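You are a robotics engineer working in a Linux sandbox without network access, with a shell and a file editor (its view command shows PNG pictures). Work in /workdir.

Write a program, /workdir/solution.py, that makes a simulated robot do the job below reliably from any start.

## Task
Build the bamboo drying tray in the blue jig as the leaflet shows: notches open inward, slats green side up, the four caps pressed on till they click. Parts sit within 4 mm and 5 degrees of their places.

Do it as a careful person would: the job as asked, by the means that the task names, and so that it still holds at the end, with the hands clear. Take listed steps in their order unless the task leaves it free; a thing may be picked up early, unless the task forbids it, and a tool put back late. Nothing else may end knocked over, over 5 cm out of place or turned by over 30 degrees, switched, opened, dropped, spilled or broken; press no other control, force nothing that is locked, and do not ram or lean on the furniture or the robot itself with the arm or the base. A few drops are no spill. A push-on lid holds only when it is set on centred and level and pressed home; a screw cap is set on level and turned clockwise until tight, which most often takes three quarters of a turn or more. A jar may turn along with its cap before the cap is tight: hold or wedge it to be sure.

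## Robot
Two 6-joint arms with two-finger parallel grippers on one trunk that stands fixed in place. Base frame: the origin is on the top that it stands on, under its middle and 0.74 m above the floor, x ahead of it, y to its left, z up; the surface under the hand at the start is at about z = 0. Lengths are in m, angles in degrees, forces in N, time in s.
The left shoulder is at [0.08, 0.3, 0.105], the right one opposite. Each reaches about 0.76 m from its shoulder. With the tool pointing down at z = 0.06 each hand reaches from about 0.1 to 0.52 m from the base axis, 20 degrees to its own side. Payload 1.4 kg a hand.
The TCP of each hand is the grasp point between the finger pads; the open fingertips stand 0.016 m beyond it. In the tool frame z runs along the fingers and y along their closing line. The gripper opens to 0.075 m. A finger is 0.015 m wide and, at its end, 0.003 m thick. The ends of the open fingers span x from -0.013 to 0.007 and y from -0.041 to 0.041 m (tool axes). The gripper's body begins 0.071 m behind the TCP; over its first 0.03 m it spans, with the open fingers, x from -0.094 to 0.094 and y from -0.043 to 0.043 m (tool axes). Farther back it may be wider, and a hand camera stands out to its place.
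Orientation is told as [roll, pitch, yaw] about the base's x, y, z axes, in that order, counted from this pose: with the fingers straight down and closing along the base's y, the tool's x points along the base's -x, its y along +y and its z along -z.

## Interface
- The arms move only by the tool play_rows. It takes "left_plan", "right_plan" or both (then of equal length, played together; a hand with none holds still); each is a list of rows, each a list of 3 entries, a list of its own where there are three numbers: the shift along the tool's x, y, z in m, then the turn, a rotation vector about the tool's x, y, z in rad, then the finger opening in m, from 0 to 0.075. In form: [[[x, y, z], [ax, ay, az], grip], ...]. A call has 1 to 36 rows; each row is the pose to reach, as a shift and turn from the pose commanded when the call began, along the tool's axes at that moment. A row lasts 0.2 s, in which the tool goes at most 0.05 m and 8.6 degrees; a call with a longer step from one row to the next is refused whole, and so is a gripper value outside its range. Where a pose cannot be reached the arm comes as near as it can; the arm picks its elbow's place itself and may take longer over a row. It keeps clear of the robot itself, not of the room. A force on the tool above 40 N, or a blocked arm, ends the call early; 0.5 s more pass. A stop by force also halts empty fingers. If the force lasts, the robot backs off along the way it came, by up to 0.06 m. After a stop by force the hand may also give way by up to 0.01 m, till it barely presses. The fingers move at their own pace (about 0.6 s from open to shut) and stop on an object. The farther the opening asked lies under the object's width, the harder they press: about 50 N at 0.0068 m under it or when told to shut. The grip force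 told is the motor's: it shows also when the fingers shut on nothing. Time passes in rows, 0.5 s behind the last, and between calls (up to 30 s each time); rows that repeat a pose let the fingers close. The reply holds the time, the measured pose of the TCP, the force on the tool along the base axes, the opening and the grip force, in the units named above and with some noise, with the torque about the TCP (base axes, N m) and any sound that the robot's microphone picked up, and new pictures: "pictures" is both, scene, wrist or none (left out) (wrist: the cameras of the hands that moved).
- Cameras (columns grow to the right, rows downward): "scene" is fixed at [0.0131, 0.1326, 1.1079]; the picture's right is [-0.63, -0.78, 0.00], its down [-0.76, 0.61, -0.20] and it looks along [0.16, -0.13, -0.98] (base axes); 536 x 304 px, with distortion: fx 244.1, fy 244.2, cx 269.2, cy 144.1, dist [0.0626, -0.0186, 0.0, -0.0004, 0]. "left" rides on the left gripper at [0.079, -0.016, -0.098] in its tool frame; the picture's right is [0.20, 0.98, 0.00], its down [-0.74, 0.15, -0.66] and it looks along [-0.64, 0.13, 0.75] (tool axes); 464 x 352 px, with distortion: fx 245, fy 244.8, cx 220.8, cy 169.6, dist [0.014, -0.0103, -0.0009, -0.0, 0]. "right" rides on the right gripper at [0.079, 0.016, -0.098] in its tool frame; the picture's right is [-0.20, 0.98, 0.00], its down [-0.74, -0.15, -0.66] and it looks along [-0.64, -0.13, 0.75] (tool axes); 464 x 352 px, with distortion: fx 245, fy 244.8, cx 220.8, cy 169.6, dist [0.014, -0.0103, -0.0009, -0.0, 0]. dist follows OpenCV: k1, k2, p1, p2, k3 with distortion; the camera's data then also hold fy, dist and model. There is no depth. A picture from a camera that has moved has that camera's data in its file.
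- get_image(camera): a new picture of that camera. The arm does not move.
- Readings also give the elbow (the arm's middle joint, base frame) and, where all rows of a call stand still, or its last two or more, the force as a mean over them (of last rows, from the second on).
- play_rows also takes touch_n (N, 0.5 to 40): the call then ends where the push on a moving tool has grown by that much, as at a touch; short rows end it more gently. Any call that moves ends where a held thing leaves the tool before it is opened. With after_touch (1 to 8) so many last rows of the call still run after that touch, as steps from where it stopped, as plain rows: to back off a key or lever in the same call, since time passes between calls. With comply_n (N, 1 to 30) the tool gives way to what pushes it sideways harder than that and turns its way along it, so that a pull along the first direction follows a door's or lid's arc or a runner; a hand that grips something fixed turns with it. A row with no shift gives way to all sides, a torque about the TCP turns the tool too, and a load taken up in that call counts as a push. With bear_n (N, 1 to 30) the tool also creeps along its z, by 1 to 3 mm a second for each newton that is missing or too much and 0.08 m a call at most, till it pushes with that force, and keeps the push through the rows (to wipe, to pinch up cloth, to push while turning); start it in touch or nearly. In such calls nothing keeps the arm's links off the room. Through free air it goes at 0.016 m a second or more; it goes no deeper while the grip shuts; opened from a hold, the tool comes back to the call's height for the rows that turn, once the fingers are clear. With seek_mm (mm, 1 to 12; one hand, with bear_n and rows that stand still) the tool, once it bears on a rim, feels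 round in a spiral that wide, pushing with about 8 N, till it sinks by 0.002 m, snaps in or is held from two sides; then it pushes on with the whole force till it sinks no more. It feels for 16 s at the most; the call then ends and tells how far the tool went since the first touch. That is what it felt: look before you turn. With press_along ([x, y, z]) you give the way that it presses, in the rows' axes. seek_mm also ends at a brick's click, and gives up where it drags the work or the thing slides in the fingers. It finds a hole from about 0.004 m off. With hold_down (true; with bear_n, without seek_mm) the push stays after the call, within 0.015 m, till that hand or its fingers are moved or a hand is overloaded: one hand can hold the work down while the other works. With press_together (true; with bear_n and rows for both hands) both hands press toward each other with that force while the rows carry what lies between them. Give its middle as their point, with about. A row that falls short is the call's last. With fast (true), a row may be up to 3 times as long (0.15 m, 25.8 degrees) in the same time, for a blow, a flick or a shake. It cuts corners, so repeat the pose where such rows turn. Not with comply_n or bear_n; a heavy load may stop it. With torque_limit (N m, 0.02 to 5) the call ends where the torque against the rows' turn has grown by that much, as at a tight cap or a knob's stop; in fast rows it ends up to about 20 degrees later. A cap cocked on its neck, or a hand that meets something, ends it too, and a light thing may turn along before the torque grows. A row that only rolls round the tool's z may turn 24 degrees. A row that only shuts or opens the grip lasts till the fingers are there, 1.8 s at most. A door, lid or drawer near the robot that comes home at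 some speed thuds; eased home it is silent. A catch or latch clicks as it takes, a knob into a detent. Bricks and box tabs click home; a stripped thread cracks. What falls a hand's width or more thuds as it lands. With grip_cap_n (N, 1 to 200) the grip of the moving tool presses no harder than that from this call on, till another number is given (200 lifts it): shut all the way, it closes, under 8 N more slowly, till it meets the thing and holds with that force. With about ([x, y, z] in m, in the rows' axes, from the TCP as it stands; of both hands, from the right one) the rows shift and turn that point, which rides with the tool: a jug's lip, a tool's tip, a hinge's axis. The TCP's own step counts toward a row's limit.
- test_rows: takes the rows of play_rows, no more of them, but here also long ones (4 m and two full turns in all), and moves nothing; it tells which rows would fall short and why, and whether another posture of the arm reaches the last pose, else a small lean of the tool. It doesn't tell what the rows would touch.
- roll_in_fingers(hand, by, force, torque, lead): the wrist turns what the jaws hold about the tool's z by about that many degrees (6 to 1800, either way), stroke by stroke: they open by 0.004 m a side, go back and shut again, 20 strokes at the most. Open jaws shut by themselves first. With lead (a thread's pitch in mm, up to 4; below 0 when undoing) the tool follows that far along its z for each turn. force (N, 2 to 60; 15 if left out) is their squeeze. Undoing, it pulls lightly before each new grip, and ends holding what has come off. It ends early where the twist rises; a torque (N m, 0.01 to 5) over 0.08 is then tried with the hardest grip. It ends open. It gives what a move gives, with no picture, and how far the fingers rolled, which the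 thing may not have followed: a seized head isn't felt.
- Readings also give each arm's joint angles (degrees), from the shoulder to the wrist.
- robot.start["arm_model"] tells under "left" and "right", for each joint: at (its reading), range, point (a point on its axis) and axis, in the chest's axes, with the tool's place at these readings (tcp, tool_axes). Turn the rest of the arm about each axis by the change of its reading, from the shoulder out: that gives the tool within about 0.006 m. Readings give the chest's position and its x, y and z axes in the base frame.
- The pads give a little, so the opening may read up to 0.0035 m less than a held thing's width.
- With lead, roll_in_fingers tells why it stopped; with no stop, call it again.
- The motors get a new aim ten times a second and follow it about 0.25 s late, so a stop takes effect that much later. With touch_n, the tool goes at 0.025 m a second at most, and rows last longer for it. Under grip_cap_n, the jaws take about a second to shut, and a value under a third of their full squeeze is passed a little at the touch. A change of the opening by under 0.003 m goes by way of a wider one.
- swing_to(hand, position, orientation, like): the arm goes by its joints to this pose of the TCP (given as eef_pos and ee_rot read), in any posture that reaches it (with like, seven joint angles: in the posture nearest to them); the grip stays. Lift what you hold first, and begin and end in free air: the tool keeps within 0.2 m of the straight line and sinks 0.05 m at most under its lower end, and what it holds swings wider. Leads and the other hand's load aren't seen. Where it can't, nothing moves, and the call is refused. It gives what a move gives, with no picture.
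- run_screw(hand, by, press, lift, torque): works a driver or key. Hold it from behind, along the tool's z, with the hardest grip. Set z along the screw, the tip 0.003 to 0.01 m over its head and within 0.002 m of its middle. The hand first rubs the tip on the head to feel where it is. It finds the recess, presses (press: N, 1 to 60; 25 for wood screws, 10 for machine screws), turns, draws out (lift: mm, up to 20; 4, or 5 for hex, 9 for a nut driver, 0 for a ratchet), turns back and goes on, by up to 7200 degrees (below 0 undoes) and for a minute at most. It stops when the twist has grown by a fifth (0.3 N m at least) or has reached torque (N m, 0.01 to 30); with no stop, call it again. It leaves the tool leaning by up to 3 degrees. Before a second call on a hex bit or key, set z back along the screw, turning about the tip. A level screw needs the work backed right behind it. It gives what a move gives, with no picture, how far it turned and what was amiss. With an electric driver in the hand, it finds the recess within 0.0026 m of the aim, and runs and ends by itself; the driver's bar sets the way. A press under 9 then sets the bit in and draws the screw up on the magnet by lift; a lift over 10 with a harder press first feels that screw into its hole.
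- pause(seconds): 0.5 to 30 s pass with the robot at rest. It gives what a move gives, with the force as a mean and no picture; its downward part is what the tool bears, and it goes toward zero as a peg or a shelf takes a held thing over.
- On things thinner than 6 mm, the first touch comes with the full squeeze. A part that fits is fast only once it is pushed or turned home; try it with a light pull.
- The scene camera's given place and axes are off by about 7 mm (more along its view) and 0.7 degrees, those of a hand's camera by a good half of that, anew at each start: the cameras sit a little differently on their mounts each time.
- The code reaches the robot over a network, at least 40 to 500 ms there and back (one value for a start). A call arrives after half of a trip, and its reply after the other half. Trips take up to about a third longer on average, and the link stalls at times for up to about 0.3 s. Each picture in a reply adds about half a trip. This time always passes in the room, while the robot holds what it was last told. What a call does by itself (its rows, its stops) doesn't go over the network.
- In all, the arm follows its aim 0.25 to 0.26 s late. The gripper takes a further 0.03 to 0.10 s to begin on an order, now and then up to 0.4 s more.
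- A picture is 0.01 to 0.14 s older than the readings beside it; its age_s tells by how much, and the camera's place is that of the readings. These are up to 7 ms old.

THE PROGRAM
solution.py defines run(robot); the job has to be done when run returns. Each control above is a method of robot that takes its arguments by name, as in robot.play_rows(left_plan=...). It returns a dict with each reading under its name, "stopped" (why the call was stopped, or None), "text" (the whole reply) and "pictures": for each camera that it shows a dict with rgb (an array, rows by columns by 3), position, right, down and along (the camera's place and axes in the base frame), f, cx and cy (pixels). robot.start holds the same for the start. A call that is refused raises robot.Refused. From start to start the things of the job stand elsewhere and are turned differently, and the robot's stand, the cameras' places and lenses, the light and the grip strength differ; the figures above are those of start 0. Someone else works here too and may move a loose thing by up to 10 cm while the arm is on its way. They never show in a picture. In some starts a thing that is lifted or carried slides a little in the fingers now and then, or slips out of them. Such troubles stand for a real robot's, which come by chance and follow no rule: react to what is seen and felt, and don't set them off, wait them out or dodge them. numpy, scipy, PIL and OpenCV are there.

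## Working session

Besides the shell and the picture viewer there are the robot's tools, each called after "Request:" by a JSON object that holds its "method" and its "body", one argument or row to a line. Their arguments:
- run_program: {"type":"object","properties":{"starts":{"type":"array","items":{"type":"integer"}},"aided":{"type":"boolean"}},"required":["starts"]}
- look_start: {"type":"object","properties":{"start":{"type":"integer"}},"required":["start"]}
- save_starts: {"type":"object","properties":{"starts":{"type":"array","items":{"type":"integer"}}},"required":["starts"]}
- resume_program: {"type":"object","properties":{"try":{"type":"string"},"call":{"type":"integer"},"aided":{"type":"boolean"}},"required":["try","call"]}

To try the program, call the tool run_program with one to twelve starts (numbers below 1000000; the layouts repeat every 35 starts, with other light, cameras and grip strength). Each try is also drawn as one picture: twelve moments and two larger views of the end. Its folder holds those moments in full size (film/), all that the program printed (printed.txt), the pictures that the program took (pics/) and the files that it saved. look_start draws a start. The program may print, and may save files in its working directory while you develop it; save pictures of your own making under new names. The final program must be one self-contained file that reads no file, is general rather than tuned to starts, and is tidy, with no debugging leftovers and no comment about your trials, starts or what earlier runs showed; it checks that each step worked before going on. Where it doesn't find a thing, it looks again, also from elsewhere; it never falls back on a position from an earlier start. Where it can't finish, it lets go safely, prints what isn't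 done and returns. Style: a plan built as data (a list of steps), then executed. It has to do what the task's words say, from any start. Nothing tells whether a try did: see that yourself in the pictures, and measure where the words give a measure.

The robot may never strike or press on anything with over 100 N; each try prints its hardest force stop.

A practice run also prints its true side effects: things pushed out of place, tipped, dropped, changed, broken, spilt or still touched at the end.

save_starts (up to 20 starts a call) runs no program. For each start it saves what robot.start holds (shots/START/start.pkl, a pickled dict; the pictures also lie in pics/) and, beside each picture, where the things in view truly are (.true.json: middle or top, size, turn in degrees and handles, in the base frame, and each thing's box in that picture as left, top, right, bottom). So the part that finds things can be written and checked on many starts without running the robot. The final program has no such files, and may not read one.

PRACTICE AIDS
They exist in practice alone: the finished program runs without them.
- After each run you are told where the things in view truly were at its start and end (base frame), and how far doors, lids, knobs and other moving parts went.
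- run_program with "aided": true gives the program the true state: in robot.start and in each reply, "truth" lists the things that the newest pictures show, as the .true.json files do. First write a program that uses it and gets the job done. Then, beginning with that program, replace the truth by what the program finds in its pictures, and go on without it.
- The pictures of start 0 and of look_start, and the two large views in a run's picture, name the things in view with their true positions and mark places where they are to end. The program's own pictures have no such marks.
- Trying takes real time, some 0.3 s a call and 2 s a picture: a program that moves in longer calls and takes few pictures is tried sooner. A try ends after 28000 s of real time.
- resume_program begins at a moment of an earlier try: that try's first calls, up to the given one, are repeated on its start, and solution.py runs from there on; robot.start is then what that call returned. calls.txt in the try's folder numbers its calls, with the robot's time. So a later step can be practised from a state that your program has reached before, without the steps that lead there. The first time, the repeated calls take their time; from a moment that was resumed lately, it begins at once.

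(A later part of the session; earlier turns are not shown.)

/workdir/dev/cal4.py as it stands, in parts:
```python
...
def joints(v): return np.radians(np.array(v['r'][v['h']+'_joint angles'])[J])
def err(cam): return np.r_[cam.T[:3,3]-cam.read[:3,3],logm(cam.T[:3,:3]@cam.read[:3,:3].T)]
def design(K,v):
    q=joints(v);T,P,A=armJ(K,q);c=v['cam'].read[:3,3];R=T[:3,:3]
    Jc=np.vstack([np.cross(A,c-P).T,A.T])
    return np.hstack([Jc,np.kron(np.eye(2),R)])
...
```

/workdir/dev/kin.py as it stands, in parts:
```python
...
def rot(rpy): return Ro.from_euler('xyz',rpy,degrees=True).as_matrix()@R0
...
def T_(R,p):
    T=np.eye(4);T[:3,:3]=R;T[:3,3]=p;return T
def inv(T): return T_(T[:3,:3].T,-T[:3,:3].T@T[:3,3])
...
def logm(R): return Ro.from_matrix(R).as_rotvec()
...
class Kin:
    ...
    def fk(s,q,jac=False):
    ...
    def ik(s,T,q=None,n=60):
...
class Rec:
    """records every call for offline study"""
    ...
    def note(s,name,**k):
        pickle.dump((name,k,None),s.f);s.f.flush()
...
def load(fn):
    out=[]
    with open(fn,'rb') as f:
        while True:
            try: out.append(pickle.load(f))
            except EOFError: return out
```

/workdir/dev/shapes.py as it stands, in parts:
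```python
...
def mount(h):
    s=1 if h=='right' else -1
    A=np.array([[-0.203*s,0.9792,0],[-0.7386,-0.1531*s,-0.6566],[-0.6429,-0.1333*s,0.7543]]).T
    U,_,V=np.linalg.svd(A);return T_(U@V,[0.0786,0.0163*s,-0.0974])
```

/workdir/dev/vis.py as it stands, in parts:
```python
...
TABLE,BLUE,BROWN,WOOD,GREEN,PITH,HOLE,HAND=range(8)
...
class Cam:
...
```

```bash
cd /workdir/dev; cat > cal6.py <<'E'
from cal4 import *
np.set_printoptions(linewidth=220,suppress=True,precision=2)
data,g=pickle.load(open('cal4.pkl','rb'))
# gravity torque model: point masses at link midpoints
def torque(K,q):
    T,Jm,P,A=K.fk(q,True);tcp=T[:3,3]
    ms=[((P[1]+P[2])/2,1.2,2),((P[2]+P[3])/2,1.0,3),(P[4],0.45,4),(P[5],0.4,5),(tcp-0.11*T[:3,2]+0.035*T[:3,0],0.75,6)]
    tau=np.zeros(6)
    for c,m,n in ms:
        for i in range(n): tau[i]+=A[i]@np.cross(c-P[i],[0,0,-9.81*m])
    return tau
for s,d in data.items():
  for h in('left','right'):
    K=Kin(d['start'],h);V=[v for v in d['views'] if v['h']==h and 'cov' in v and v['score']>0.6 and v['prev'] is not None]
    y=np.array([err(v['cam']) for v in V]);A0=np.array([design(K,v) for v in V])
    tau=np.array([torque(K,joints(v)) for v in V]);dr=np.array([np.sign(joints(v)-np.radians(np.array(v['prev'])[J])) for v in V])
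    if s==1 and h=='left': print(np.round(K.pt,3),K.ax,tau.mean(0),tau.std(0),np.sqrt(np.diag(V[3]['cov']))*[1e3,1e3,1e3,57,57,57])
    Jc=A0[:,:,:6]
    print(s,h,len(V),'raw mean',y.mean(0)*[1e3,1e3,1e3,57,57,57],'sd',y.std(0)*[1e3,1e3,1e3,57,57,57])
    for name,ex,pr in(('off',[],[]),('flex',[Jc*tau[:,None]],[.02]*6),('sgn tau',[Jc*np.sign(tau)[:,None]],[.02]*6),('dir',[Jc*dr[:,None]],[.02]*6),('flex+dir',[Jc*tau[:,None],Jc*dr[:,None]],[.02]*12),('all',[Jc*tau[:,None],Jc*dr[:,None],Jc*np.sign(tau)[:,None]],[.02]*18)):
        A=np.concatenate([A0]+ex,2);n=A.shape[2];w=np.ones(len(V))
        Wi=np.array([np.linalg.inv(v['cov']+np.diag(np.array([.0005]*3+[.003]*3)**2)) for v in V])
        for _ in range(8):
            H=np.einsum('n,nij,nik,nkl->jl',w,A,Wi,A)+np.diag(1/np.array([.04]*6+[.004]*3+[.007]*3+pr)**2);x=np.linalg.solve(H,np.einsum('n,nij,nik,nk->j',w,A,Wi,y))
            r=y-A@x;m=np.einsum('ni,nij,nj->n',r,Wi,r);w=1/(1+m/12)
        print('  %9s'%name,np.median(np.abs(r),0)*1.48*[1e3,1e3,1e3,57,57,57],'off',np.degrees(x[:6]),np.degrees(x[12:]))
E
time python3 cal6.py
```

```text
[[0.06 0.3  0.06]
 [0.08 0.3  0.1 ]
 [0.19 0.3  0.34]
 [0.45 0.3  0.35]
 [0.48 0.3  0.27]
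 [0.44 0.3  0.24]] [[ 0.    0.   -1.  ]
 [ 0.01  1.    0.  ]
 [ 0.01  1.    0.  ]
 [ 0.01  1.    0.  ]
 [ 1.   -0.01 -0.01]
 [ 0.01  0.01  1.  ]] [ 0.    6.39  5.23  0.06 -0.08  0.  ] [0.   2.56 0.22 0.22 0.33 0.03] [0.52 0.8  0.7  0.23 0.1  0.08]
1 left 29 raw mean [ 8.3  -0.32 -5.86  1.84  3.42  0.68] sd [7.05 6.02 2.31 1.11 0.65 0.2 ]
        off [2.74 4.41 4.32 0.61 0.35 0.2 ] off [-1.17  2.56 -2.03  3.17  0.16 -0.37] []
       flex [1.91 4.3  2.67 0.57 0.65 0.18] off [-1.17  4.64 -1.94  3.5  -0.04 -0.45] [ 0.   -0.23 -0.14  0.48 -0.58 -0.61]
    sgn tau [2.33 5.05 4.06 0.57 0.42 0.16] off [-1.19  2.07 -1.9   3.41  0.15 -0.35] [ 0.    0.52 -0.47  0.19  0.03 -0.17]
        dir [2.32 3.35 3.03 0.52 0.35 0.27] off [-1.33  2.97 -1.9   2.79  0.03 -0.51] [-0.41 -0.45 -0.04  0.11 -0.08 -0.26]
   flex+dir [1.63 3.74 2.64 0.62 0.47 0.29] off [-1.32  4.24 -1.57  2.95 -0.01 -0.53] [ 0.   -0.16 -0.11  0.27 -0.29 -0.58 -0.38 -0.15 -0.01  0.12 -0.08 -0.24]
        all [1.77 3.41 2.57 0.52 0.58 0.28] off [-1.32  3.43 -1.48  2.82  0.   -0.52] [ 0.   -0.17 -0.03 -0.57 -0.53  0.01 -0.38 -0.13 -0.01  0.1  -0.08 -0.28  0.    0.86 -0.37  0.23  0.1  -0.14]
1 right 28 raw mean [ 3.44 -6.55  1.42  0.83  0.38  2.33] sd [4.31 4.   2.17 0.86 0.52 0.3 ]
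        off [0.64 0.65 0.46 0.35 0.17 0.14] off [-0.72  0.13  0.26 -0.29 -1.81 -2.89] []
       flex [0.59 0.48 0.48 0.31 0.22 0.15] off [-0.71 -0.15 -1.08 -0.1  -1.79 -2.87] [0.   0.03 0.2  0.2  0.41 0.38]
    sgn tau [0.62 0.62 0.49 0.35 0.2  0.15] off [-0.72  0.11  0.16 -0.21 -1.8  -2.88] [ 0.    0.03  0.04  0.03 -0.05  0.06]
        dir [0.7  0.56 0.56 0.36 0.2  0.13] off [-0.71  0.15  0.06 -0.08 -1.76 -2.88] [-0.02 -0.01  0.03 -0.04 -0.11 -0.01]
   flex+dir [0.66 0.57 0.53 0.3  0.2  0.17] off [-0.7  -0.17 -0.89  0.01 -1.75 -2.86] [ 0.    0.03  0.15  0.26  0.46  0.22 -0.02 -0.    0.04  0.01 -0.1  -0.02]
        all [0.66 0.5  0.57 0.33 0.16 0.14] off [-0.7  -0.11 -0.8   0.1  -1.73 -2.86] [ 0.    0.03  0.17  0.5   0.64 -0.31 -0.01 -0.01  0.01 -0.   -0.13 -0.01  0.   -0.03 -0.2  -0.09 -0.14  0.05]
4 left 36 raw mean [-3.2  -0.99 -0.93  0.19 -1.16 -0.11] sd [1.38 1.8  1.65 0.35 0.2  0.16]
        off [1.4  0.98 1.45 0.49 0.55 0.22] off [ 0.44 -0.21  0.61 -0.77  0.67  0.25] []
       flex [0.84 0.99 1.27 0.41 0.43 0.21] off [ 0.41 -1.12 -0.41 -0.63  0.62  0.21] [0.   0.09 0.16 0.36 0.51 0.19]
    sgn tau [1.35 0.99 1.42 0.47 0.49 0.22] off [ 0.44 -0.17  0.44 -0.7   0.67  0.25] [ 0.   -0.04  0.11  0.04 -0.05  0.03]
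        dir [1.24 1.09 1.42 0.48 0.43 0.18] off [ 0.44 -0.28  0.44 -0.56  0.67  0.24] [-0.01  0.04 -0.06 -0.07 -0.15 -0.04]
   flex+dir [0.86 1.07 1.23 0.37 0.42 0.2 ] off [ 0.41 -1.17 -0.69 -0.45  0.63  0.2 ] [ 0.    0.1   0.19  0.28  0.29  0.17 -0.01 -0.04 -0.03 -0.06 -0.13 -0.04]
        all [0.83 1.06 1.23 0.4  0.42 0.22] off [ 0.41 -0.93 -0.6  -0.42  0.62  0.2 ] [ 0.    0.1   0.2   0.29  0.4  -0.08 -0.01 -0.05 -0.04 -0.07 -0.12 -0.04  0.   -0.23 -0.15 -0.01 -0.07  0.02]
4 right 30 raw mean [ 3.16 -6.44  3.21 -0.49  1.3   1.74] sd [5.93 3.21 1.49 0.66 0.31 0.2 ]
        off [1.95 1.93 0.83 0.16 0.22 0.15] off [-0.58  0.9  -1.22  1.64 -0.46 -2.31] []
       flex [1.38 2.25 0.57 0.29 0.26 0.16] off [-0.56  1.52 -2.36  2.42 -0.46 -2.28] [ 0.   -0.08  0.05  0.79 -0.14  0.23]
    sgn tau [1.82 1.99 1.04 0.21 0.22 0.13] off [-0.55  0.7  -1.44  2.09 -0.49 -2.25] [ 0.    0.17 -0.36  0.21  0.12  0.05]
        dir [1.42 1.78 0.83 0.15 0.16 0.15] off [-0.62  0.97 -1.45  1.85 -0.56 -2.31] [-0.2  -0.11 -0.07 -0.11 -0.18  0.01]
   flex+dir [1.28 1.73 0.59 0.22 0.21 0.14] off [-0.6   1.48 -2.05  2.25 -0.54 -2.29] [ 0.   -0.07  0.03  0.51 -0.09 -0.01 -0.19 -0.04 -0.05 -0.08 -0.16  0.02]
        all [1.31 1.73 0.66 0.2  0.25 0.16] off [-0.59  1.17 -1.55  2.17 -0.57 -2.27] [ 0.   -0.07  0.02  0.25 -0.33 -0.26 -0.19 -0.05 -0.05 -0.09 -0.16  0.02  0.    0.29 -0.39  0.09  0.15  0.03]
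13 left 32 raw mean [-0.51  5.76  5.38 -2.51  2.75  2.08] sd [4.6  4.51 5.47 0.96 0.84 0.74]
        off [1.84 2.75 1.28 0.26 0.3  0.19] off [-2.25  0.35 -0.34  1.21 -3.91  0.29] []
       flex [2.06 2.35 1.03 0.16 0.27 0.19] off [-2.22  0.28  1.27  1.26 -3.86  0.33] [ 0.    0.01 -0.35  0.28  0.96  0.25]
    sgn tau [1.74 3.   1.4  0.22 0.35 0.18] off [-2.25  0.29  0.01  0.87 -3.92  0.31] [ 0.    0.07  0.   -0.16  0.09  0.03]
        dir [2.05 2.41 0.99 0.19 0.3  0.21] off [-2.23  0.32 -0.38  1.3  -3.85  0.3 ] [-0.09  0.02  0.04  0.05 -0.12 -0.03]
   flex+dir [2.12 2.1  1.13 0.15 0.29 0.23] off [-2.22  0.2   1.09  1.3  -3.83  0.33] [ 0.    0.02 -0.32  0.3   0.95  0.27 -0.08  0.    0.05  0.05 -0.06 -0.03]
        all [1.92 2.33 1.13 0.22 0.33 0.24] off [-2.22  0.2   0.91  1.36 -3.83  0.34] [ 0.    0.01 -0.32  0.98  0.81 -0.11 -0.09 -0.02  0.02  0.02 -0.06 -0.04  0.    0.05  0.23 -0.28 -0.04  0.04]
13 right 20 raw mean [ 6.52 -1.98  2.38 -2.7   3.18 -0.2 ] sd [2.96 2.72 3.2  0.98 0.86 0.22]
        off [2.33 3.47 3.84 0.4  0.25 0.15] off [-0.61  2.49 -2.71  3.87  1.4  -0.39] []
       flex [2.15 3.65 1.93 0.39 0.65 0.15] off [-0.5   4.06 -4.04  3.72  1.54 -0.29] [ 0.   -0.21  0.24  0.18  0.08 -0.08]
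    sgn tau [2.28 3.41 3.94 0.38 0.21 0.17] off [-0.62  1.99 -2.23  3.87  1.39 -0.39] [ 0.    0.5  -0.56  0.03  0.12 -0.  ]
        dir [2.05 3.35 2.79 0.23 0.41 0.26] off [-0.59  2.66 -3.31  4.29  1.48 -0.37] [-0.29 -0.06  0.27  0.04  0.15 -0.08]
   flex+dir [1.5  3.3  2.26 0.32 0.59 0.25] off [-0.57  3.89 -4.4   4.26  1.52 -0.33] [ 0.   -0.17  0.19  0.13  0.11 -0.15 -0.28  0.09  0.24  0.06  0.16 -0.07]
        all [1.31 3.33 2.27 0.29 0.55 0.19] off [-0.58  3.12 -3.85  4.3   1.5  -0.32] [ 0.   -0.18  0.26  0.27 -0.15  0.25 -0.29  0.08  0.23  0.04  0.09 -0.09  0.    0.78 -0.96 -0.05  0.17 -0.11]
real	0m5.895s
user	0m3.398s
sys	0m0.852s
```

```bash
cd /workdir/dev; cat > cal6.py <<'E'
from cal4 import *
np.set_printoptions(linewidth=250,suppress=True,precision=2)
data,g=pickle.load(open('cal4.pkl','rb'))
def torque(K,q):
    T,Jm,P,A=K.fk(q,True);tcp=T[:3,3]
    ms=[((P[1]+P[2])/2,1.2,2),((P[2]+P[3])/2,1.0,3),(P[4],0.45,4),(P[5],0.4,5),(tcp-0.11*T[:3,2]+0.035*T[:3,0],0.75,6)]
    tau=np.zeros(6)
    for c,m,n in ms:
        for i in range(n): tau[i]+=A[i]@np.cross(c-P[i],[0,0,-9.81*m])
    return tau
def skew(v): return np.array([[0,-v[2],v[1]],[v[2],0,-v[0]],[-v[1],v[0],0]])
for s,d in data.items():
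  for h in('left','right'):
    K=Kin(d['start'],h);V=[v for v in d['views'] if v['h']==h and 'cov' in v and v['score']>0.6 and v['prev'] is not None]
    y=np.array([err(v['cam']) for v in V]);A0=np.array([design(K,v) for v in V]);Q=np.array([joints(v) for v in V])
    tau=np.array([torque(K,joints(v)) for v in V]);dr=np.array([np.sign(joints(v)-np.radians(np.array(v['prev'])[J])) for v in V])
    Jc=A0[:,:,:6]
    base=np.array([np.block([[np.eye(3),-skew(v['cam'].read[:3,3]-K.pt[0])],[np.zeros((3,3)),np.eye(3)]]) for v in V]);pb=[.01]*3+[.03]*3
    print(s,h,len(V))
    for name,ex,pr in(('off',[],[]),('base',[base],pb),('scale',[Jc*(Q-Q.mean(0))[:,None]],[.03]*6),('base+flex',[base,Jc*tau[:,None]],pb+[.02]*6),('base+dir',[base,Jc*dr[:,None]],pb+[.02]*6),('base+scale',[base,Jc*(Q-Q.mean(0))[:,None]],pb+[.03]*6)):
        A=np.concatenate([A0]+ex,2);n=A.shape[2];w=np.ones(len(V))
        Wi=np.array([np.linalg.inv(v['cov']+np.diag(np.array([.0003]*3+[.002]*3)**2)) for v in V])
        for _ in range(8):
            H=np.einsum('n,nij,nik,nkl->jl',w,A,Wi,A)+np.diag(1/np.array([.04]*6+[.004]*3+[.007]*3+pr)**2);x=np.linalg.solve(H,np.einsum('n,nij,nik,nk->j',w,A,Wi,y))
            r=y-A@x;m=np.einsum('ni,nij,nj->n',r,Wi,r);w=1/(1+m/12)
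        z=np.degrees(x[12:]);
        if 'base' in name: z[:3]=x[12:15]*1000
        print('  %10s'%name,'%5.1f'%np.median(m),np.median(np.abs(r),0)*1.48*[1e3,1e3,1e3,57,57,57],'off',np.degrees(x[:6]),z)
E
time python3 cal6.py
```

```text
1 left 29
         off 158.2 [2.89 4.77 4.02 0.54 0.32 0.23] off [-1.11  2.54 -1.7   2.85  0.32 -0.28] []
        base   7.3 [0.35 0.83 0.84 0.12 0.17 0.18] off [-0.14  0.44  0.1   4.4  -0.56  0.57] [18.46  0.85 -5.19  0.39 -0.76  0.08]
       scale  73.7 [1.37 2.41 2.41 0.53 0.46 0.44] off [-1.13  3.12 -1.52  2.38  0.25 -0.28] [-1.59 -2.08 -0.37  0.79  0.57 -0.1 ]
   base+flex   4.8 [0.49 0.83 0.9  0.1  0.14 0.17] off [-0.1   0.02  1.18  4.05 -0.51  0.63] [19.11  0.8  -1.81  0.36 -0.76  0.05  0.    0.03 -0.14  0.8   0.58 -0.36]
    base+dir   4.9 [0.58 1.02 0.74 0.11 0.13 0.13] off [-0.12  0.45 -0.07  4.52 -0.56  0.6 ] [18.22  1.15 -6.    0.4  -0.73  0.07 -0.11  0.01 -0.   -0.06 -0.08 -0.07]
  base+scale   4.9 [0.47 0.91 0.74 0.09 0.1  0.14] off [-0.12  0.22 -0.32  5.01 -0.5   0.59] [18.99  0.7  -5.71  0.37 -0.76  0.07 -0.03  0.1  -0.17 -0.98 -0.42 -0.08]
1 right 28
         off  10.3 [0.63 0.6  0.49 0.31 0.2  0.12] off [-0.75  0.14  0.24 -0.29 -1.87 -2.9 ] []
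        base   4.3 [0.57 0.53 0.49 0.18 0.12 0.12] off [-0.47  1.16  0.16 -0.23 -2.37 -2.82] [ 1.4  -1.46 -1.44 -0.   -1.24 -0.27]
       scale  10.2 [0.57 0.46 0.74 0.36 0.2  0.13] off [-0.73  0.1  -0.02  0.03 -1.84 -2.89] [-0.01 -0.07 -0.12 -0.43 -0.36 -0.02]
   base+flex   3.2 [0.57 0.6  0.46 0.15 0.1  0.1 ] off [-0.47  1.01 -0.81 -0.27 -2.31 -2.82] [ 1.24 -1.36 -0.    0.04 -1.27 -0.26  0.    0.02  0.17  0.17  0.48  0.13]
    base+dir   3.5 [0.59 0.5  0.54 0.16 0.1  0.12] off [-0.46  1.24 -0.04 -0.1  -2.32 -2.8 ] [ 1.03 -1.61 -1.27  0.   -1.24 -0.26 -0.02 -0.05 -0.01 -0.05 -0.07 -0.02]
  base+scale   3.1 [0.54 0.57 0.6  0.15 0.08 0.11] off [-0.47  1.   -0.32  0.46 -2.32 -2.82] [ 1.98 -0.89 -2.53 -0.   -1.25 -0.27  0.15  0.06 -0.09 -0.58 -0.35  0.01]
4 left 36
         off  22.2 [1.58 1.08 1.38 0.46 0.6  0.21] off [ 0.41 -0.1   0.56 -0.76  0.61  0.22] []
        base   6.0 [0.75 0.98 0.68 0.21 0.18 0.17] off [ 0.04  1.21  0.19 -0.76 -0.01 -0.03] [-1.08  0.98 -1.1  -0.02 -1.4  -0.02]
       scale  14.3 [1.   0.88 1.08 0.46 0.49 0.2 ] off [ 0.38 -0.33 -0.   -0.07  0.63  0.18] [ 0.01  0.7  -0.   -0.81 -0.81 -0.05]
   base+flex   4.5 [0.69 0.88 0.52 0.12 0.16 0.17] off [ 0.02  0.76  0.48 -0.8   0.04 -0.07] [-0.8   0.42  0.14 -0.05 -1.35 -0.01  0.    0.03 -0.04  0.48  0.42  0.93]
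    base+dir   4.5 [0.51 0.78 0.49 0.17 0.14 0.15] off [ 0.05  1.24  0.02 -0.69  0.03 -0.04] [-1.56  1.32 -0.34 -0.01 -1.34 -0.03 -0.08 -0.02 -0.02 -0.05 -0.06 -0.02]
  base+scale   4.9 [0.72 0.56 0.59 0.12 0.1  0.16] off [ 0.08  1.13 -0.67  0.19  0.08  0.  ] [-0.85  0.97 -2.98 -0.08 -1.39 -0.04 -0.15  0.34  0.1  -0.61 -0.61 -0.06]
4 right 30
         off  30.6 [1.91 2.04 0.86 0.16 0.22 0.15] off [-0.59  0.9  -1.1   1.52 -0.46 -2.32] []
        base   5.8 [0.66 0.86 0.47 0.16 0.23 0.12] off [-0.12 -0.12 -0.31  2.08 -0.8  -1.92] [ 7.95  0.35 -5.24 -0.23 -0.32 -0.07]
       scale  16.0 [1.29 1.76 0.71 0.23 0.22 0.25] off [-0.53  1.02 -1.54  1.84 -0.43 -2.3 ] [-0.81 -0.79 -0.27 -0.71  0.03 -0.1 ]
   base+flex   4.4 [0.64 0.63 0.43 0.16 0.17 0.14] off [-0.09 -0.35  0.05  1.94 -0.74 -1.86] [ 8.09  0.32 -2.79 -0.15 -0.35 -0.05  0.    0.03 -0.05  0.54  0.22  0.62]
    base+dir   4.0 [0.49 0.53 0.4  0.13 0.18 0.07] off [-0.16 -0.03 -0.46  2.16 -0.83 -1.96] [ 7.35  0.42 -5.07 -0.2  -0.33 -0.09 -0.1  -0.02 -0.02 -0.07 -0.08 -0.01]
  base+scale   4.3 [0.49 0.66 0.45 0.11 0.15 0.14] off [-0.1  -0.15 -0.42  2.35 -0.71 -1.89] [ 8.33  0.64 -4.17 -0.11 -0.4  -0.06 -0.01  0.13 -0.22 -0.78 -0.44 -0.06]
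13 left 32
         off  43.6 [1.91 2.79 1.22 0.27 0.3  0.2 ] off [-2.24  0.39 -0.38  1.25 -3.87  0.3 ] []
        base   6.3 [0.82 1.28 0.9  0.13 0.18 0.17] off [-0.77 -0.    0.23  1.08 -4.56  1.36] [ 6.55  7.13 -3.38  0.54 -0.37  0.43]
       scale  41.3 [2.24 2.07 1.1  0.17 0.28 0.21] off [-2.22  0.34 -0.62  1.58 -3.83  0.31] [-0.33  0.07 -0.16 -0.42 -0.64  0.03]
   base+flex   5.6 [0.76 1.23 0.6  0.13 0.13 0.16] off [-0.73 -0.52  0.76  1.08 -4.51  1.41] [ 7.28  7.05 -1.66  0.52 -0.37  0.41  0.    0.04 -0.09  0.54  0.54 -0.25]
    base+dir   3.8 [0.66 1.04 0.58 0.14 0.15 0.16] off [-0.76  0.08  0.28  0.93 -4.53  1.38] [ 6.14  7.5  -1.99  0.52 -0.38  0.43 -0.08 -0.02 -0.04 -0.04 -0.05 -0.02]
  base+scale   5.1 [0.81 1.29 0.64 0.12 0.12 0.18] off [-0.74 -0.11 -0.39  1.99 -4.51  1.39] [ 7.47  6.75 -3.86  0.47 -0.46  0.42  0.02  0.31 -0.07 -0.9  -0.81  0.01]
13 right 20
         off 134.8 [2.4  3.42 3.62 0.44 0.31 0.17] off [-0.67  2.35 -2.48  3.67  1.29 -0.42] []
        base   4.9 [0.51 0.83 0.74 0.14 0.12 0.18] off [0.4  0.21 0.14 3.9  1.39 0.73] [17.12 -0.33 -3.54  0.05 -0.35  0.22]
       scale  66.5 [1.8  1.99 1.45 0.4  0.48 0.38] off [-0.37  2.77 -1.91  2.69  1.53 -0.14] [-1.93 -2.05 -0.19 -0.33  1.14 -0.13]
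   base+flex   4.2 [0.54 0.65 0.68 0.12 0.12 0.18] off [ 0.4  -0.17  1.75  3.9   1.35  0.73] [17.66 -0.28 -1.57  0.09 -0.31  0.22  0.    0.03 -0.31  0.99  0.48 -0.03]
    base+dir   3.1 [0.44 0.61 0.55 0.12 0.1  0.13] off [ 0.42  0.4  -0.    3.87  1.43  0.75] [16.53 -0.56 -3.63  0.09 -0.38  0.23 -0.1  -0.03  0.01 -0.01 -0.02 -0.04]
  base+scale   4.0 [0.63 0.72 0.77 0.11 0.12 0.15] off [ 0.42  0.31 -0.71  4.68  1.4   0.76] [16.8  -0.77 -4.81  0.12 -0.36  0.24 -0.28  0.17  0.03 -0.72 -0.56  0.01]
real	0m5.518s
user	0m3.423s
sys	0m0.828s
```

```bash
cd /workdir/dev
python3 - <<'E'
from kin import *
from shapes import *
np.set_printoptions(linewidth=200,suppress=True,precision=4)
L=load('../runs/006_start1/log.pkl')
for n,k,r in L:
    if n=='play_rows':
        print({a:b for a,b in r.items() if a not in('pictures','truth')});print({a:b for a,b in r['pictures']['right'].items() if a!='rgb'});break
print(L[0][2]['arm_model'])
for i in range(8):
    st=pickle.load(open(f'../shots/{i}/start.pkl','rb'))
    for h in('left','right'):
        M=inv(T_(rot(st[h+'_ee_rot']),st[h+'_eef_pos']))@Cam(st['pictures'][h]).read
        print(i,h,M[:3,3],np.degrees(logm(M[:3,:3].T@mount(h)[:3,:3])),st[h+'_eef_pos'],st[h+'_ee_rot'],st['pictures'][h]['f'],st['pictures'][h]['rgb'].shape)
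E
```

```text
{'stopped': None, 'text': "time_s: 79.5\nleft_eef_pos: [0.3974, 0.2955, 0.1064]\nleft_ee_rot: [-0.4, 0.8, 0.0]\nleft_wrist_force: [0.7, -0.3, 0.0]\nleft_mean force: [-0.2, -0.1, -0.32]\nleft_moment: [-0.01, 0.03, -0.02]\nleft_gripper_width: 0.0749\nleft_grasp_force: 0.0\nleft_joint angles: [0.5, 25.2, 0.0, 78.1, 77.5, 89.6, 0.5]\nleft_elbow: [0.1945, 0.2969, 0.3442]\nright_eef_pos: [0.3011, -0.0372, 0.0742]\nright_ee_rot: [0.3, -1.2, 50.3]\nright_wrist_force: [0.0, -0.7, 0.9]\nright_mean force: [-0.4, -0.24, 0.88]\nright_moment: [0.04, 0.01, 0.01]\nright_gripper_width: 0.0751\nright_grasp_force: 0.1\nright_joint angles: [47.6, 28.1, 0.0, 80.7, 70.0, 89.6, -2.7]\nright_elbow: [0.1582, -0.1957, 0.337]\nright joints allow a turn about the tool's z of: [120.0, -120.0]\nchest position: [0.0, -0.0002, 0.105]\nchest axes: [[1.0, 0.0, 0.0], [0.0, 1.0, 0.0], [0.0, 0.0, 1.0]]", 'time_s': 79.5, 'left_eef_pos': [0.3974, 0.2955, 0.1064], 'left_ee_rot': [-0.4, 0.8, 0.0], 'left_wrist_force': [0.7, -0.3, 0.0], 'left_mean force': [-0.2, -0.1, -0.32], 'left_moment': [-0.01, 0.03, -0.02], 'left_gripper_width': 0.0749, 'left_grasp_force': 0.0, 'left_joint angles': [0.5, 25.2, 0.0, 78.1, 77.5, 89.6, 0.5], 'left_elbow': [0.1945, 0.2969, 0.3442], 'right_eef_pos': [0.3011, -0.0372, 0.0742], 'right_ee_rot': [0.3, -1.2, 50.3], 'right_wrist_force': [0.0, -0.7, 0.9], 'right_mean force': [-0.4, -0.24, 0.88], 'right_moment': [0.04, 0.01, 0.01], 'right_gripper_width': 0.0751, 'right_grasp_force': 0.1, 'right_joint angles': [47.6, 28.1, 0.0, 80.7, 70.0, 89.6, -2.7], 'right_elbow': [0.1582, -0.1957, 0.337], "right joints allow a turn about the tool's z of": [120.0, -120.0], 'chest position': [0.0, -0.0002, 0.105], 'chest axes': [[1.0, 0.0, 0.0], [0.0, 1.0, 0.0], [0.0, 0.0, 1.0]]}
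{'position': array([ 0.2368, -0.0883,  0.1694]), 'right': array([-0.6245,  0.781 ,  0.0089]), 'down': array([0.5834, 0.4589, 0.67  ]), 'along': array([ 0.5192,  0.4236, -0.7422]), 'f': 245.0, 'cx': 220.8, 'cy': 169.6, 'fy': 244.8, 'dist': array([ 0.014 , -0.0103, -0.0009, -0.    ,  0.    ]), 'model': 'radial', 'age_s': 0.097}
{'left': {'at': [0.49, 25.22, 0.0, 78.08, 77.51, 89.63, 0.48], 'range': [[-148.0, 173.0], [-88.0, 118.0], [0.0, 0.0], [2.0, 175.0], [-88.0, 88.0], [2.0, 178.0], [-118.0, 118.0]], 'point': [[0.06, 0.3, -0.0409], [0.08, 0.2998, 0.0], [0.08, 0.2998, 0.0], [0.1925, 0.2988, 0.2389], [0.4447, 0.2967, 0.2409], [0.4831, 0.2964, 0.1664], [0.4431, 0.2965, 0.1316]], 'axis': [[0.0, 0.0, -1.0], [0.0085, 1.0, 0.0], [0.0, 0.0, 0.0], [0.0085, 1.0, 0.0], [0.0085, 1.0, 0.0], [0.9999, -0.0085, -0.0141], [0.0142, 0.0064, 0.9999]], 'slides': [False, False, False, False, False, False, False], 'tcp': [0.3973, 0.2957, 0.0013], 'tool_axes': [[-0.9999, 0.0001, 0.0142], [0.0, 1.0, -0.0064], [-0.0142, -0.0064, -0.9999]]}, 'right': {'at': [0.51, 26.13, 0.0, 73.59, 81.94, 89.74, 0.62], 'range': [[-148.0, 173.0], [-88.0, 118.0], [0.0, 0.0], [2.0, 175.0], [-88.0, 88.0], [2.0, 178.0], [-118.0, 118.0]], 'point': [[0.06, -0.3, -0.0409], [0.08, -0.2998, 0.0], [0.08, -0.2998, 0.0], [0.1963, -0.2988, 0.2371], [0.4479, -0.2965, 0.2548], [0.4852, -0.2962, 0.1797], [0.4447, -0.2964, 0.1456]], 'axis': [[0.0, 0.0, 1.0], [-0.0089, 1.0, 0.0], [0.0, 0.0, 0.0], [-0.0089, 1.0, 0.0], [-0.0089, 1.0, 0.0], [-0.9995, -0.0088, 0.0289], [-0.029, 0.0043, -0.9996]], 'slides': [False, False, False, False, False, False, False], 'tcp': [0.3969, -0.2958, 0.0159], 'tool_axes': [[-0.9996, 0.0019, 0.029], [0.002, 1.0, 0.0043], [-0.029, 0.0043, -0.9996]]}}
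0 left [ 0.0784 -0.0163 -0.0978] [-0.0094  0.028   0.0782] [0.3938, 0.2961, 0.1256] [-0.3, 1.7, 0.0] 245.0 (352, 464, 3)
0 right [ 0.0779  0.0163 -0.0968] [0.0269 0.0701 0.0258] [0.399, -0.296, 0.1274] [0.4, 1.1, 0.0] 245.0 (352, 464, 3)
1 left [ 0.0787 -0.0165 -0.0978] [-0.0289 -0.0079  0.0265] [0.3973, 0.2958, 0.1063] [-0.4, 0.8, 0.0] 245.0 (352, 464, 3)
1 right [ 0.0795  0.017  -0.0965] [ 0.0281 -0.0135  0.0329] [0.397, -0.2958, 0.1209] [0.2, 1.7, -0.1] 245.0 (352, 464, 3)
2 left [ 0.0786 -0.0164 -0.098 ] [0.0648 0.1029 0.0461] [0.3968, 0.2956, 0.1156] [-0.5, 0.9, 0.2] 245.0 (352, 464, 3)
2 right [ 0.078   0.0154 -0.0971] [ 0.0182  0.0418 -0.0178] [0.397, -0.2965, 0.121] [0.2, 1.7, -0.1] 245.0 (352, 464, 3)
3 left [ 0.0786 -0.0162 -0.0981] [-0.0102  0.0632  0.0165] [0.3964, 0.2956, 0.1151] [-0.4, 1.0, 0.0] 245.0 (352, 464, 3)
3 right [ 0.0792  0.0162 -0.097 ] [-0.0282 -0.0044  0.0396] [0.1882, -0.6278, 0.1176] [-0.3, 0.1, -0.3] 245.0 (352, 464, 3)
4 left [ 0.0787 -0.0162 -0.0979] [-0.1078 -0.018  -0.0677] [0.3962, 0.2962, 0.1158] [-0.4, 0.9, 0.1] 245.0 (352, 464, 3)
4 right [ 0.0792  0.0163 -0.097 ] [-0.1096  0.1161 -0.0712] [0.3971, -0.2957, 0.1208] [0.3, 1.5, 0.0] 245.0 (352, 464, 3)
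5 left [ 0.0787 -0.0164 -0.098 ] [-0.1023 -0.0022  0.1093] [0.3972, 0.296, 0.1167] [-0.4, 0.8, 0.1] 245.0 (352, 464, 3)
5 right [ 0.0786  0.0173 -0.0969] [-0.0359  0.0849  0.0837] [0.3965, -0.2959, 0.1221] [0.3, 1.7, -0.4] 245.0 (352, 464, 3)
6 left [ 0.0788 -0.016  -0.0978] [-0.0882  0.1119  0.0072] [0.3979, 0.2954, 0.1084] [-0.4, 0.6, 0.0] 245.0 (352, 464, 3)
6 right [ 0.079   0.0171 -0.0967] [0.0122 0.1012 0.0034] [0.3976, -0.2964, 0.1251] [0.2, 0.6, 0.0] 245.0 (352, 464, 3)
7 left [ 0.0784 -0.0165 -0.098 ] [ 0.0503 -0.0498 -0.0198] [0.3966, 0.2957, 0.1151] [-0.4, 1.0, 0.0] 245.0 (352, 464, 3)
7 right [ 0.0781  0.0153 -0.0968] [ 0.0333 -0.0541  0.015 ] [0.3972, -0.2959, 0.1204] [0.3, 1.7, -0.2] 245.0 (352, 464, 3)
```

```bash
cd /workdir; cat > solution.py <<'E'
import sys; sys.path.insert(0,'/workdir/dev')
from kin import *
def run(robot):
    robot=Rec(robot)
    for h,s in(('right',-1),('left',1)):
        K=Kin(robot.start,h)
        p=[0.33,s*0.15,0.10];rpy=[0,-10,-s*20]
        robot.swing_to(hand=h,position=p,orientation=rpy)
        C=[T_(rot(rpy),p)];q0=K.ik(C[0])[0]
        def play(qs,tag):
            rows=[]
            for q in qs:
                D=inv(C[0])@K.fk(q);rows.append([D[:3,3].tolist(),logm(D[:3,:3]).tolist(),0.075])
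            robot.note('cmd',h=h,q=qs[-1],tag=tag)
            r=robot.play_rows(**{h+'_plan':rows});C[0]=K.fk(qs[-1]);return r
        ramp=np.r_[np.arange(1,9),np.arange(7,-9,-1),np.arange(-7,1)]/8
        amp=np.radians([1.2,1.2,1.2,2.5,2.5,2.5])
        for a in ramp: play([q0+a*amp],'ramp')
        rng=np.random.default_rng(0)
        for A,n,rep in((1,10,1),(1,16,1),(0.6,10,1),(0.6,20,1),(1,10,2),(0.6,16,2)):
            for k in range(4):
                q=q0+np.radians(rng.uniform(-3,3,6))
                play([q]+[q+amp*A*(-1)**i*(1-i/n) for i in range(n) for _ in range(rep)]+[q],'dith %s %s %s'%(A,n,rep))
        robot.swing_to(hand=h,position=[0.33,s*0.3,0.12],orientation=[0,0,0])
E
cat > dev/fr.py <<'E'
from kin import *
import sys
np.set_printoptions(linewidth=200,suppress=True,precision=2)
L=load(sys.argv[1]+'/log.pkl');K={h:Kin(L[0][2],h) for h in('left','right')}
for (n,k,_),(n2,k2,r) in zip(L,L[1:]):
    if n=='cmd' and (len(sys.argv)<3 or k['h']==sys.argv[2]):
        h=k['h'];q=np.array(r[h+'_joint angles'])[J];T=T_(rot(r[h+'_ee_rot']),r[h+'_eef_pos'])
        C=K[h].fk(k['q']);_,Jm,_,_=K[h].fk(np.radians(q),True)
        print(k['tag'],r['time_s'],'cmd-q',np.degrees(k['q'])-q,'q',q,'dp',(C[:3,3]-T[:3,3])*1000,'tau',Jm.T@np.r_[r[h+'_wrist_force'],r[h+'_moment']])
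E
```

```text
(no output)
```

Request:
{"method": "run_program", "body": {
  "starts": [1,4],
  "aided": true
}}

```text
start 1: the program crashed; ended at 36 s after 34 calls; force stops 0; side effects: none; picture: runs/007_start1/film.png
truly, at the start (base frame, m): pinned foot batten middle [0.473, 0.016, 0.028], turned -5.0 degrees; notched rail middle [0.4, -0.203, 0.009], turned -2.0 degrees; brown cover strip middle [0.379, -0.314, 0.005], turned 1.0 degrees; pinned foot batten middle [0.528, 0.011, 0.028], turned 0.0 degrees; notched rail middle [0.39, -0.257, 0.009], turned -3.0 degrees; brown cover strip middle [0.363, -0.36, 0.005], turned -2.0 degrees; green bamboo slat middle [0.229, 0.254, 0.005], turned -1.0 degrees; green bamboo slat middle [0.279, 0.289, 0.005], turned -9.0 degrees; green bamboo slat middle [0.33, 0.253, 0.005], turned -2.0 degrees; green bamboo slat middle [0.365, 0.263, 0.005], turned -1.0 degrees; green bamboo slat middle [0.422, 0.253, 0.005], turned -2.0 degrees; green bamboo slat middle [0.141, 0.217, 0.005], turned -173.0 degrees; green bamboo slat middle [0.608, 0.128, 0.005], turned 174.0 degrees; green bamboo slat middle [0.502, 0.268, 0.005], turned 17.0 degrees; green bamboo slat middle [0.614, 0.377, 0.005], turned 126.0 degrees; bamboo pin cap middle [0.696, -0.232, 0.01], turned -121.0 degrees
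truly, at the end (base frame, m): pinned foot batten middle [0.473, 0.016, 0.028], turned -5.0 degrees; notched rail middle [0.4, -0.203, 0.009], turned -2.0 degrees; brown cover strip middle [0.379, -0.314, 0.005], turned 1.0 degrees; pinned foot batten middle [0.528, 0.011, 0.028], turned 0.0 degrees; notched rail middle [0.39, -0.257, 0.009], turned -3.0 degrees; brown cover strip middle [0.363, -0.36, 0.005], turned -2.0 degrees; green bamboo slat middle [0.229, 0.254, 0.005], turned -1.0 degrees; green bamboo slat middle [0.279, 0.289, 0.005], turned -9.0 degrees; green bamboo slat middle [0.33, 0.253, 0.005], turned -2.0 degrees; green bamboo slat middle [0.365, 0.263, 0.005], turned -1.0 degrees; green bamboo slat middle [0.422, 0.253, 0.005], turned -2.0 degrees; green bamboo slat middle [0.141, 0.217, 0.005], turned -173.0 degrees; green bamboo slat middle [0.608, 0.128, 0.005], turned 174.0 degrees; green bamboo slat middle [0.502, 0.268, 0.005], turned 17.0 degrees; green bamboo slat middle [0.614, 0.377, 0.005], turned 126.0 degrees; bamboo pin cap middle [0.696, -0.232, 0.01], turned -121.0 degrees
Traceback (most recent call last):
  File "solution.py", line 23, in run
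    play([q]+[q+amp*A*(-1)**i*(1-i/n) for i in range(n) for _ in range(rep)]+[q],'dith %s %s %s'%(A,n,rep))
    ~~~~^^^^^^^^^^^^^^^^^^^^^^^^^^^^^^^^^^^^^^^^^^^^^^^^^^^^^^^^^^^^^^^^^^^^^^^^^^^^^^^^^^^^^^^^^^^^^^^^^^^
  File "solution.py", line 15, in play
    r=robot.play_rows(**{h+'_plan':rows});C[0]=K.fk(qs[-1]);return r
  File "/workdir/dev/kin.py", line 55, in g
    r=f(**k);s.n+=1
Refused: row 3 steps farther than a row can; nothing moved

start 4: the program crashed; ended at 35 s after 34 calls; force stops 0; side effects: none; picture: runs/007_start4/film.png
truly, at the start (base frame, m): pinned foot batten middle [0.43, -0.028, 0.028], turned 3.0 degrees; notched rail middle [0.326, -0.263, 0.009], turned -1.0 degrees; brown cover strip middle [0.319, -0.362, 0.005], turned 1.0 degrees; pinned foot batten middle [0.487, -0.025, 0.028], turned 0.0 degrees; notched rail middle [0.283, -0.313, 0.009], turned -2.0 degrees; brown cover strip middle [0.286, -0.41, 0.005], turned 3.0 degrees; green bamboo slat middle [0.136, 0.047, 0.005], turned 7.0 degrees; green bamboo slat middle [0.226, 0.234, 0.005], turned 2.0 degrees; green bamboo slat middle [0.274, 0.211, 0.005], turned -1.0 degrees; green bamboo slat middle [0.323, 0.216, 0.005], turned -4.0 degrees; green bamboo slat middle [0.364, 0.218, 0.005], turned 5.0 degrees; green bamboo slat middle [0.424, 0.215, 0.005], turned -16.0 degrees; green bamboo slat middle [0.48, 0.099, 0.005], turned -90.0 degrees; green bamboo slat middle [0.49, 0.263, 0.005], turned -9.0 degrees; green bamboo slat middle [0.596, 0.277, 0.005], turned 53.0 degrees; bamboo pin cap middle [0.427, -0.187, 0.01], turned -131.0 degrees
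truly, at the end (base frame, m): pinned foot batten middle [0.43, -0.028, 0.028], turned 3.0 degrees; notched rail middle [0.326, -0.263, 0.009], turned -1.0 degrees; brown cover strip middle [0.319, -0.362, 0.005], turned 1.0 degrees; pinned foot batten middle [0.487, -0.025, 0.028], turned 0.0 degrees; notched rail middle [0.283, -0.313, 0.009], turned -2.0 degrees; brown cover strip middle [0.286, -0.41, 0.005], turned 3.0 degrees; green bamboo slat middle [0.136, 0.047, 0.005], turned 7.0 degrees; green bamboo slat middle [0.226, 0.234, 0.005], turned 2.0 degrees; green bamboo slat middle [0.274, 0.211, 0.005], turned -1.0 degrees; green bamboo slat middle [0.323, 0.216, 0.005], turned -4.0 degrees; green bamboo slat middle [0.364, 0.218, 0.005], turned 5.0 degrees; green bamboo slat middle [0.424, 0.215, 0.005], turned -16.0 degrees; green bamboo slat middle [0.48, 0.099, 0.005], turned -90.0 degrees; green bamboo slat middle [0.49, 0.263, 0.005], turned -9.0 degrees; green bamboo slat middle [0.596, 0.277, 0.005], turned 53.0 degrees; bamboo pin cap middle [0.561, -0.006, 0.01], turned 133.0 degrees
Traceback (most recent call last):
  File "solution.py", line 23, in run
    play([q]+[q+amp*A*(-1)**i*(1-i/n) for i in range(n) for _ in range(rep)]+[q],'dith %s %s %s'%(A,n,rep))
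    ~~~~^^^^^^^^^^^^^^^^^^^^^^^^^^^^^^^^^^^^^^^^^^^^^^^^^^^^^^^^^^^^^^^^^^^^^^^^^^^^^^^^^^^^^^^^^^^^^^^^^^^
  File "solution.py", line 15, in play
    r=robot.play_rows(**{h+'_plan':rows});C[0]=K.fk(qs[-1]);return r
  File "/workdir/dev/kin.py", line 55, in g
    r=f(**k);s.n+=1
Refused: row 3 steps farther than a row can; nothing moved
```

```bash
cd /workdir; python3 dev/fr.py runs/007_start1 | cut -c1-190
```

```text
ramp 2.3 cmd-q [ 0.04 -0.39  0.1   0.31  0.32  0.07] q [ 28.8   9.1 100.2  61.4  91.5   8.8] dp [-1.53 -1.85  1.7 ] tau [-0.24 -0.1  -0.2  -0.14  0.09  0.01]
ramp 3.4 cmd-q [ 0.29 -0.24  0.15  0.03  0.63  0.49] q [ 28.7   9.1 100.3  62.   91.5   8.7] dp [-0.66 -0.61  0.23] tau [ 0.16  0.15 -0.11 -0.24 -0.1   0.04]
ramp 4.4 cmd-q [ 0.24 -0.09  0.1   0.24  0.24  0.2 ] q [ 28.9   9.1 100.5  62.1  92.2   9.3] dp [-1.39 -0.18  0.09] tau [-0.35 -0.19 -0.97 -0.74  0.18 -0.06]
ramp 5.5 cmd-q [0.29 0.06 0.25 0.05 0.56 0.51] q [ 29.    9.1 100.5  62.6  92.2   9.3] dp [-1.31 -0.77 -1.12] tau [ 0.01 -0.1  -0.19 -0.08 -0.04 -0.03]
ramp 6.5 cmd-q [0.14 0.21 0.3  0.06 0.27 0.32] q [ 29.3   9.1 100.6  62.9  92.8   9.8] dp [-1.63 -1.16 -2.31] tau [-0.2  -0.17 -0.32 -0.15  0.11 -0.08]
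ramp 7.6 cmd-q [ 0.09  0.26  0.35 -0.32  0.28  0.24] q [ 29.5   9.2 100.7  63.6  93.1  10.2] dp [-0.15 -0.77 -2.56] tau [-0.26  0.29  1.    0.65  0.13 -0.13]
ramp 8.8 cmd-q [ 0.14  0.41  0.3  -0.01  0.19  0.05] q [ 29.6   9.2 100.9  63.6  93.5  10.7] dp [-1.27 -1.19 -3.09] tau [ 0.39  0.47  1.24  0.7  -0.23  0.05]
ramp 9.9 cmd-q [ 0.19  0.36  0.45 -0.1   0.21  0.36] q [ 29.7   9.4 100.9  64.   93.8  10.7] dp [-1.58 -0.51 -3.69] tau [-0.15 -0.19 -0.13  0.01  0.07 -0.05]
ramp 10.9 cmd-q [ 0.14  0.21  0.3  -0.21 -0.01  0.05] q [ 29.6   9.4 100.9  63.8  93.7  10.7] dp [-0.67  0.01 -2.29] tau [-0.2  -0.17 -0.05  0.12  0.1  -0.01]
ramp 11.9 cmd-q [ 0.09  0.06  0.15 -0.52 -0.02 -0.06] q [ 29.5   9.4 100.9  63.8  93.4  10.5] dp [ 1.05  0.93 -1.16] tau [ 0.06  0.38  1.    0.6  -0.    0.02]
ramp 13.0 cmd-q [ 0.04 -0.09 -0.   -0.54 -0.23 -0.08] q [ 29.4   9.4 100.9  63.5  93.3  10.2] dp [1.47 1.54 0.19] tau [ 0.07  0.17  0.51  0.37 -0.02  0.05]
ramp 14.1 cmd-q [-0.11 -0.14 -0.15  0.15 -0.24 -0.09] q [ 29.4   9.3 100.9  62.5  93.    9.9] dp [ 0.19 -0.17  1.68] tau [ 0.24 -0.06 -0.89 -0.77 -0.11  0.11]
ramp 15.1 cmd-q [-0.06 -0.29 -0.2  -0.16 -0.06 -0.4 ] q [ 29.2   9.3 100.8  62.5  92.5   9.9] dp [1.61 0.42 2.59] tau [ 0.63  0.03 -0.52 -0.47 -0.31  0.19]
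ramp 16.2 cmd-q [-0.21 -0.44 -0.15 -0.37 -0.47 -0.51] q [ 29.2   9.3 100.6  62.4  92.6   9.7] dp [1.94 0.69 2.93] tau [ 0.02  0.54  0.81  0.3   0.02 -0.01]
ramp 17.2 cmd-q [-0.26 -0.59 -0.2  -0.39 -0.38 -0.53] q [ 29.1   9.3 100.5  62.1  92.2   9.4] dp [2.97 0.55 3.8 ] tau [-0.02  0.5   1.41  0.91  0.03  0.  ]
ramp 18.3 cmd-q [-0.31 -0.74 -0.25  0.   -0.49 -0.44] q [ 29.    9.3 100.4  61.4  92.    9. ] dp [ 1.7 -0.4  4.8] tau [ 0.02  0.18 -0.11 -0.23 -0.04  0.04]
ramp 19.3 cmd-q [-0.36 -0.89 -0.4  -0.31 -0.41 -0.35] q [ 28.9   9.3 100.4  61.4  91.6   8.6] dp [3.33 0.24 5.93] tau [ 0.32  0.37  0.11 -0.19 -0.17  0.09]
ramp 20.4 cmd-q [-0.31 -0.74 -0.35 -0.12 -0.32 -0.16] q [ 28.7   9.  100.2  60.9  91.2   8.1] dp [2.56 0.36 5.48] tau [ 0.17  0.36 -0.03 -0.27 -0.06  0.09]
ramp 21.5 cmd-q [-0.26 -0.59 -0.3  -0.24 -0.53 -0.48] q [ 28.5   8.7 100.   60.7  91.1   8.1] dp [2.29 0.98 4.56] tau [ 0.23  0.42  0.26 -0.08 -0.1   0.09]
ramp 22.5 cmd-q [-0.11 -0.64 -0.05 -0.35 -0.34 -0.29] q [28.2  8.6 99.6 60.5 90.6  7.6] dp [1.32 0.68 3.68] tau [-0.08  0.62  0.88  0.35  0.06  0.03]
ramp 23.6 cmd-q [-0.26 -0.59 -0.1  -0.36 -0.46 -0.4 ] q [28.2  8.4 99.5 60.2 90.4  7.4] dp [2.15 0.26 3.92] tau [ 0.26  0.38 -0.06 -0.33 -0.15  0.07]
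ramp 24.6 cmd-q [-0.31 -0.74 -0.15 -0.17 -0.47 -0.31] q [28.1  8.4 99.4 59.7 90.1  7. ] dp [1.38 0.04 4.59] tau [-0.09  0.82  0.91  0.19  0.06  0.1 ]
ramp 25.7 cmd-q [-0.26 -0.59 -0.3  -0.29 -0.48 -0.33] q [27.9  8.1 99.4 59.5 89.8  6.7] dp [2.51 0.6  4.88] tau [ 0.17  0.09 -0.67 -0.65 -0.07  0.09]
ramp 26.8 cmd-q [-0.41 -0.64 -0.35 -0.4  -0.49 -0.44] q [27.9  8.  99.3 59.3 89.5  6.5] dp [3.43 0.15 5.11] tau [ 0.25  0.57  0.33 -0.11 -0.18  0.12]
ramp 27.9 cmd-q [-0.26 -0.49 -0.2  -0.09 -0.18 -0.23] q [27.9  8.  99.3 59.3 89.5  6.6] dp [ 1.31 -0.5   3.08] tau [ 0.28  0.43  0.8   0.4  -0.1   0.06]
ramp 28.9 cmd-q [-0.11 -0.24 -0.05  0.03  0.13  0.09] q [27.9  7.9 99.3 59.5 89.5  6.6] dp [ 0.28 -0.86  1.49] tau [-0.05  0.37  0.22 -0.08  0.04  0.01]
ramp 29.9 cmd-q [ 0.04 -0.09  0.1   0.24  0.04  0.2 ] q [27.9  7.9 99.3 59.6 89.9  6.8] dp [-1.25 -1.14  0.12] tau [ 0.05 -0.09 -0.75 -0.66 -0.05 -0.01]
ramp 31.0 cmd-q [ 0.09 -0.04  0.25  0.35  0.36  0.41] q [28.   8.  99.3 59.8 89.9  6.9] dp [-2.08 -1.42 -1.12] tau [ 0.24 -0.39 -0.81 -0.48 -0.18  0.04]
ramp 32.1 cmd-q [ 0.14  0.11  0.4  -0.04  0.17  0.42] q [28.1  8.  99.3 60.5 90.4  7.2] dp [-1.51 -0.42 -2.34] tau [-0.12 -0.12  0.2   0.26  0.07 -0.06]
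ramp 33.1 cmd-q [0.19 0.26 0.15 0.18 0.48 0.34] q [28.2  8.  99.7 60.6 90.4  7.6] dp [-1.24 -1.24 -2.12] tau [-0.03 -0.5  -0.7  -0.23  0.01 -0.04]
ramp 34.2 cmd-q [0.14 0.21 0.1  0.39 0.29 0.25] q [28.4  8.2 99.9 60.7 90.9  8. ] dp [-1.87 -1.36 -1.27] tau [-0.09 -0.49 -0.53 -0.09  0.04 -0.09]
ramp 35.3 cmd-q [-0.01  0.26  0.15  0.5   0.21  0.06] q [ 28.7   8.3 100.   60.9  91.3   8.5] dp [-2.1 -1.8 -2. ] tau [-0.32 -0.37 -0.19  0.13  0.14 -0.06]
```

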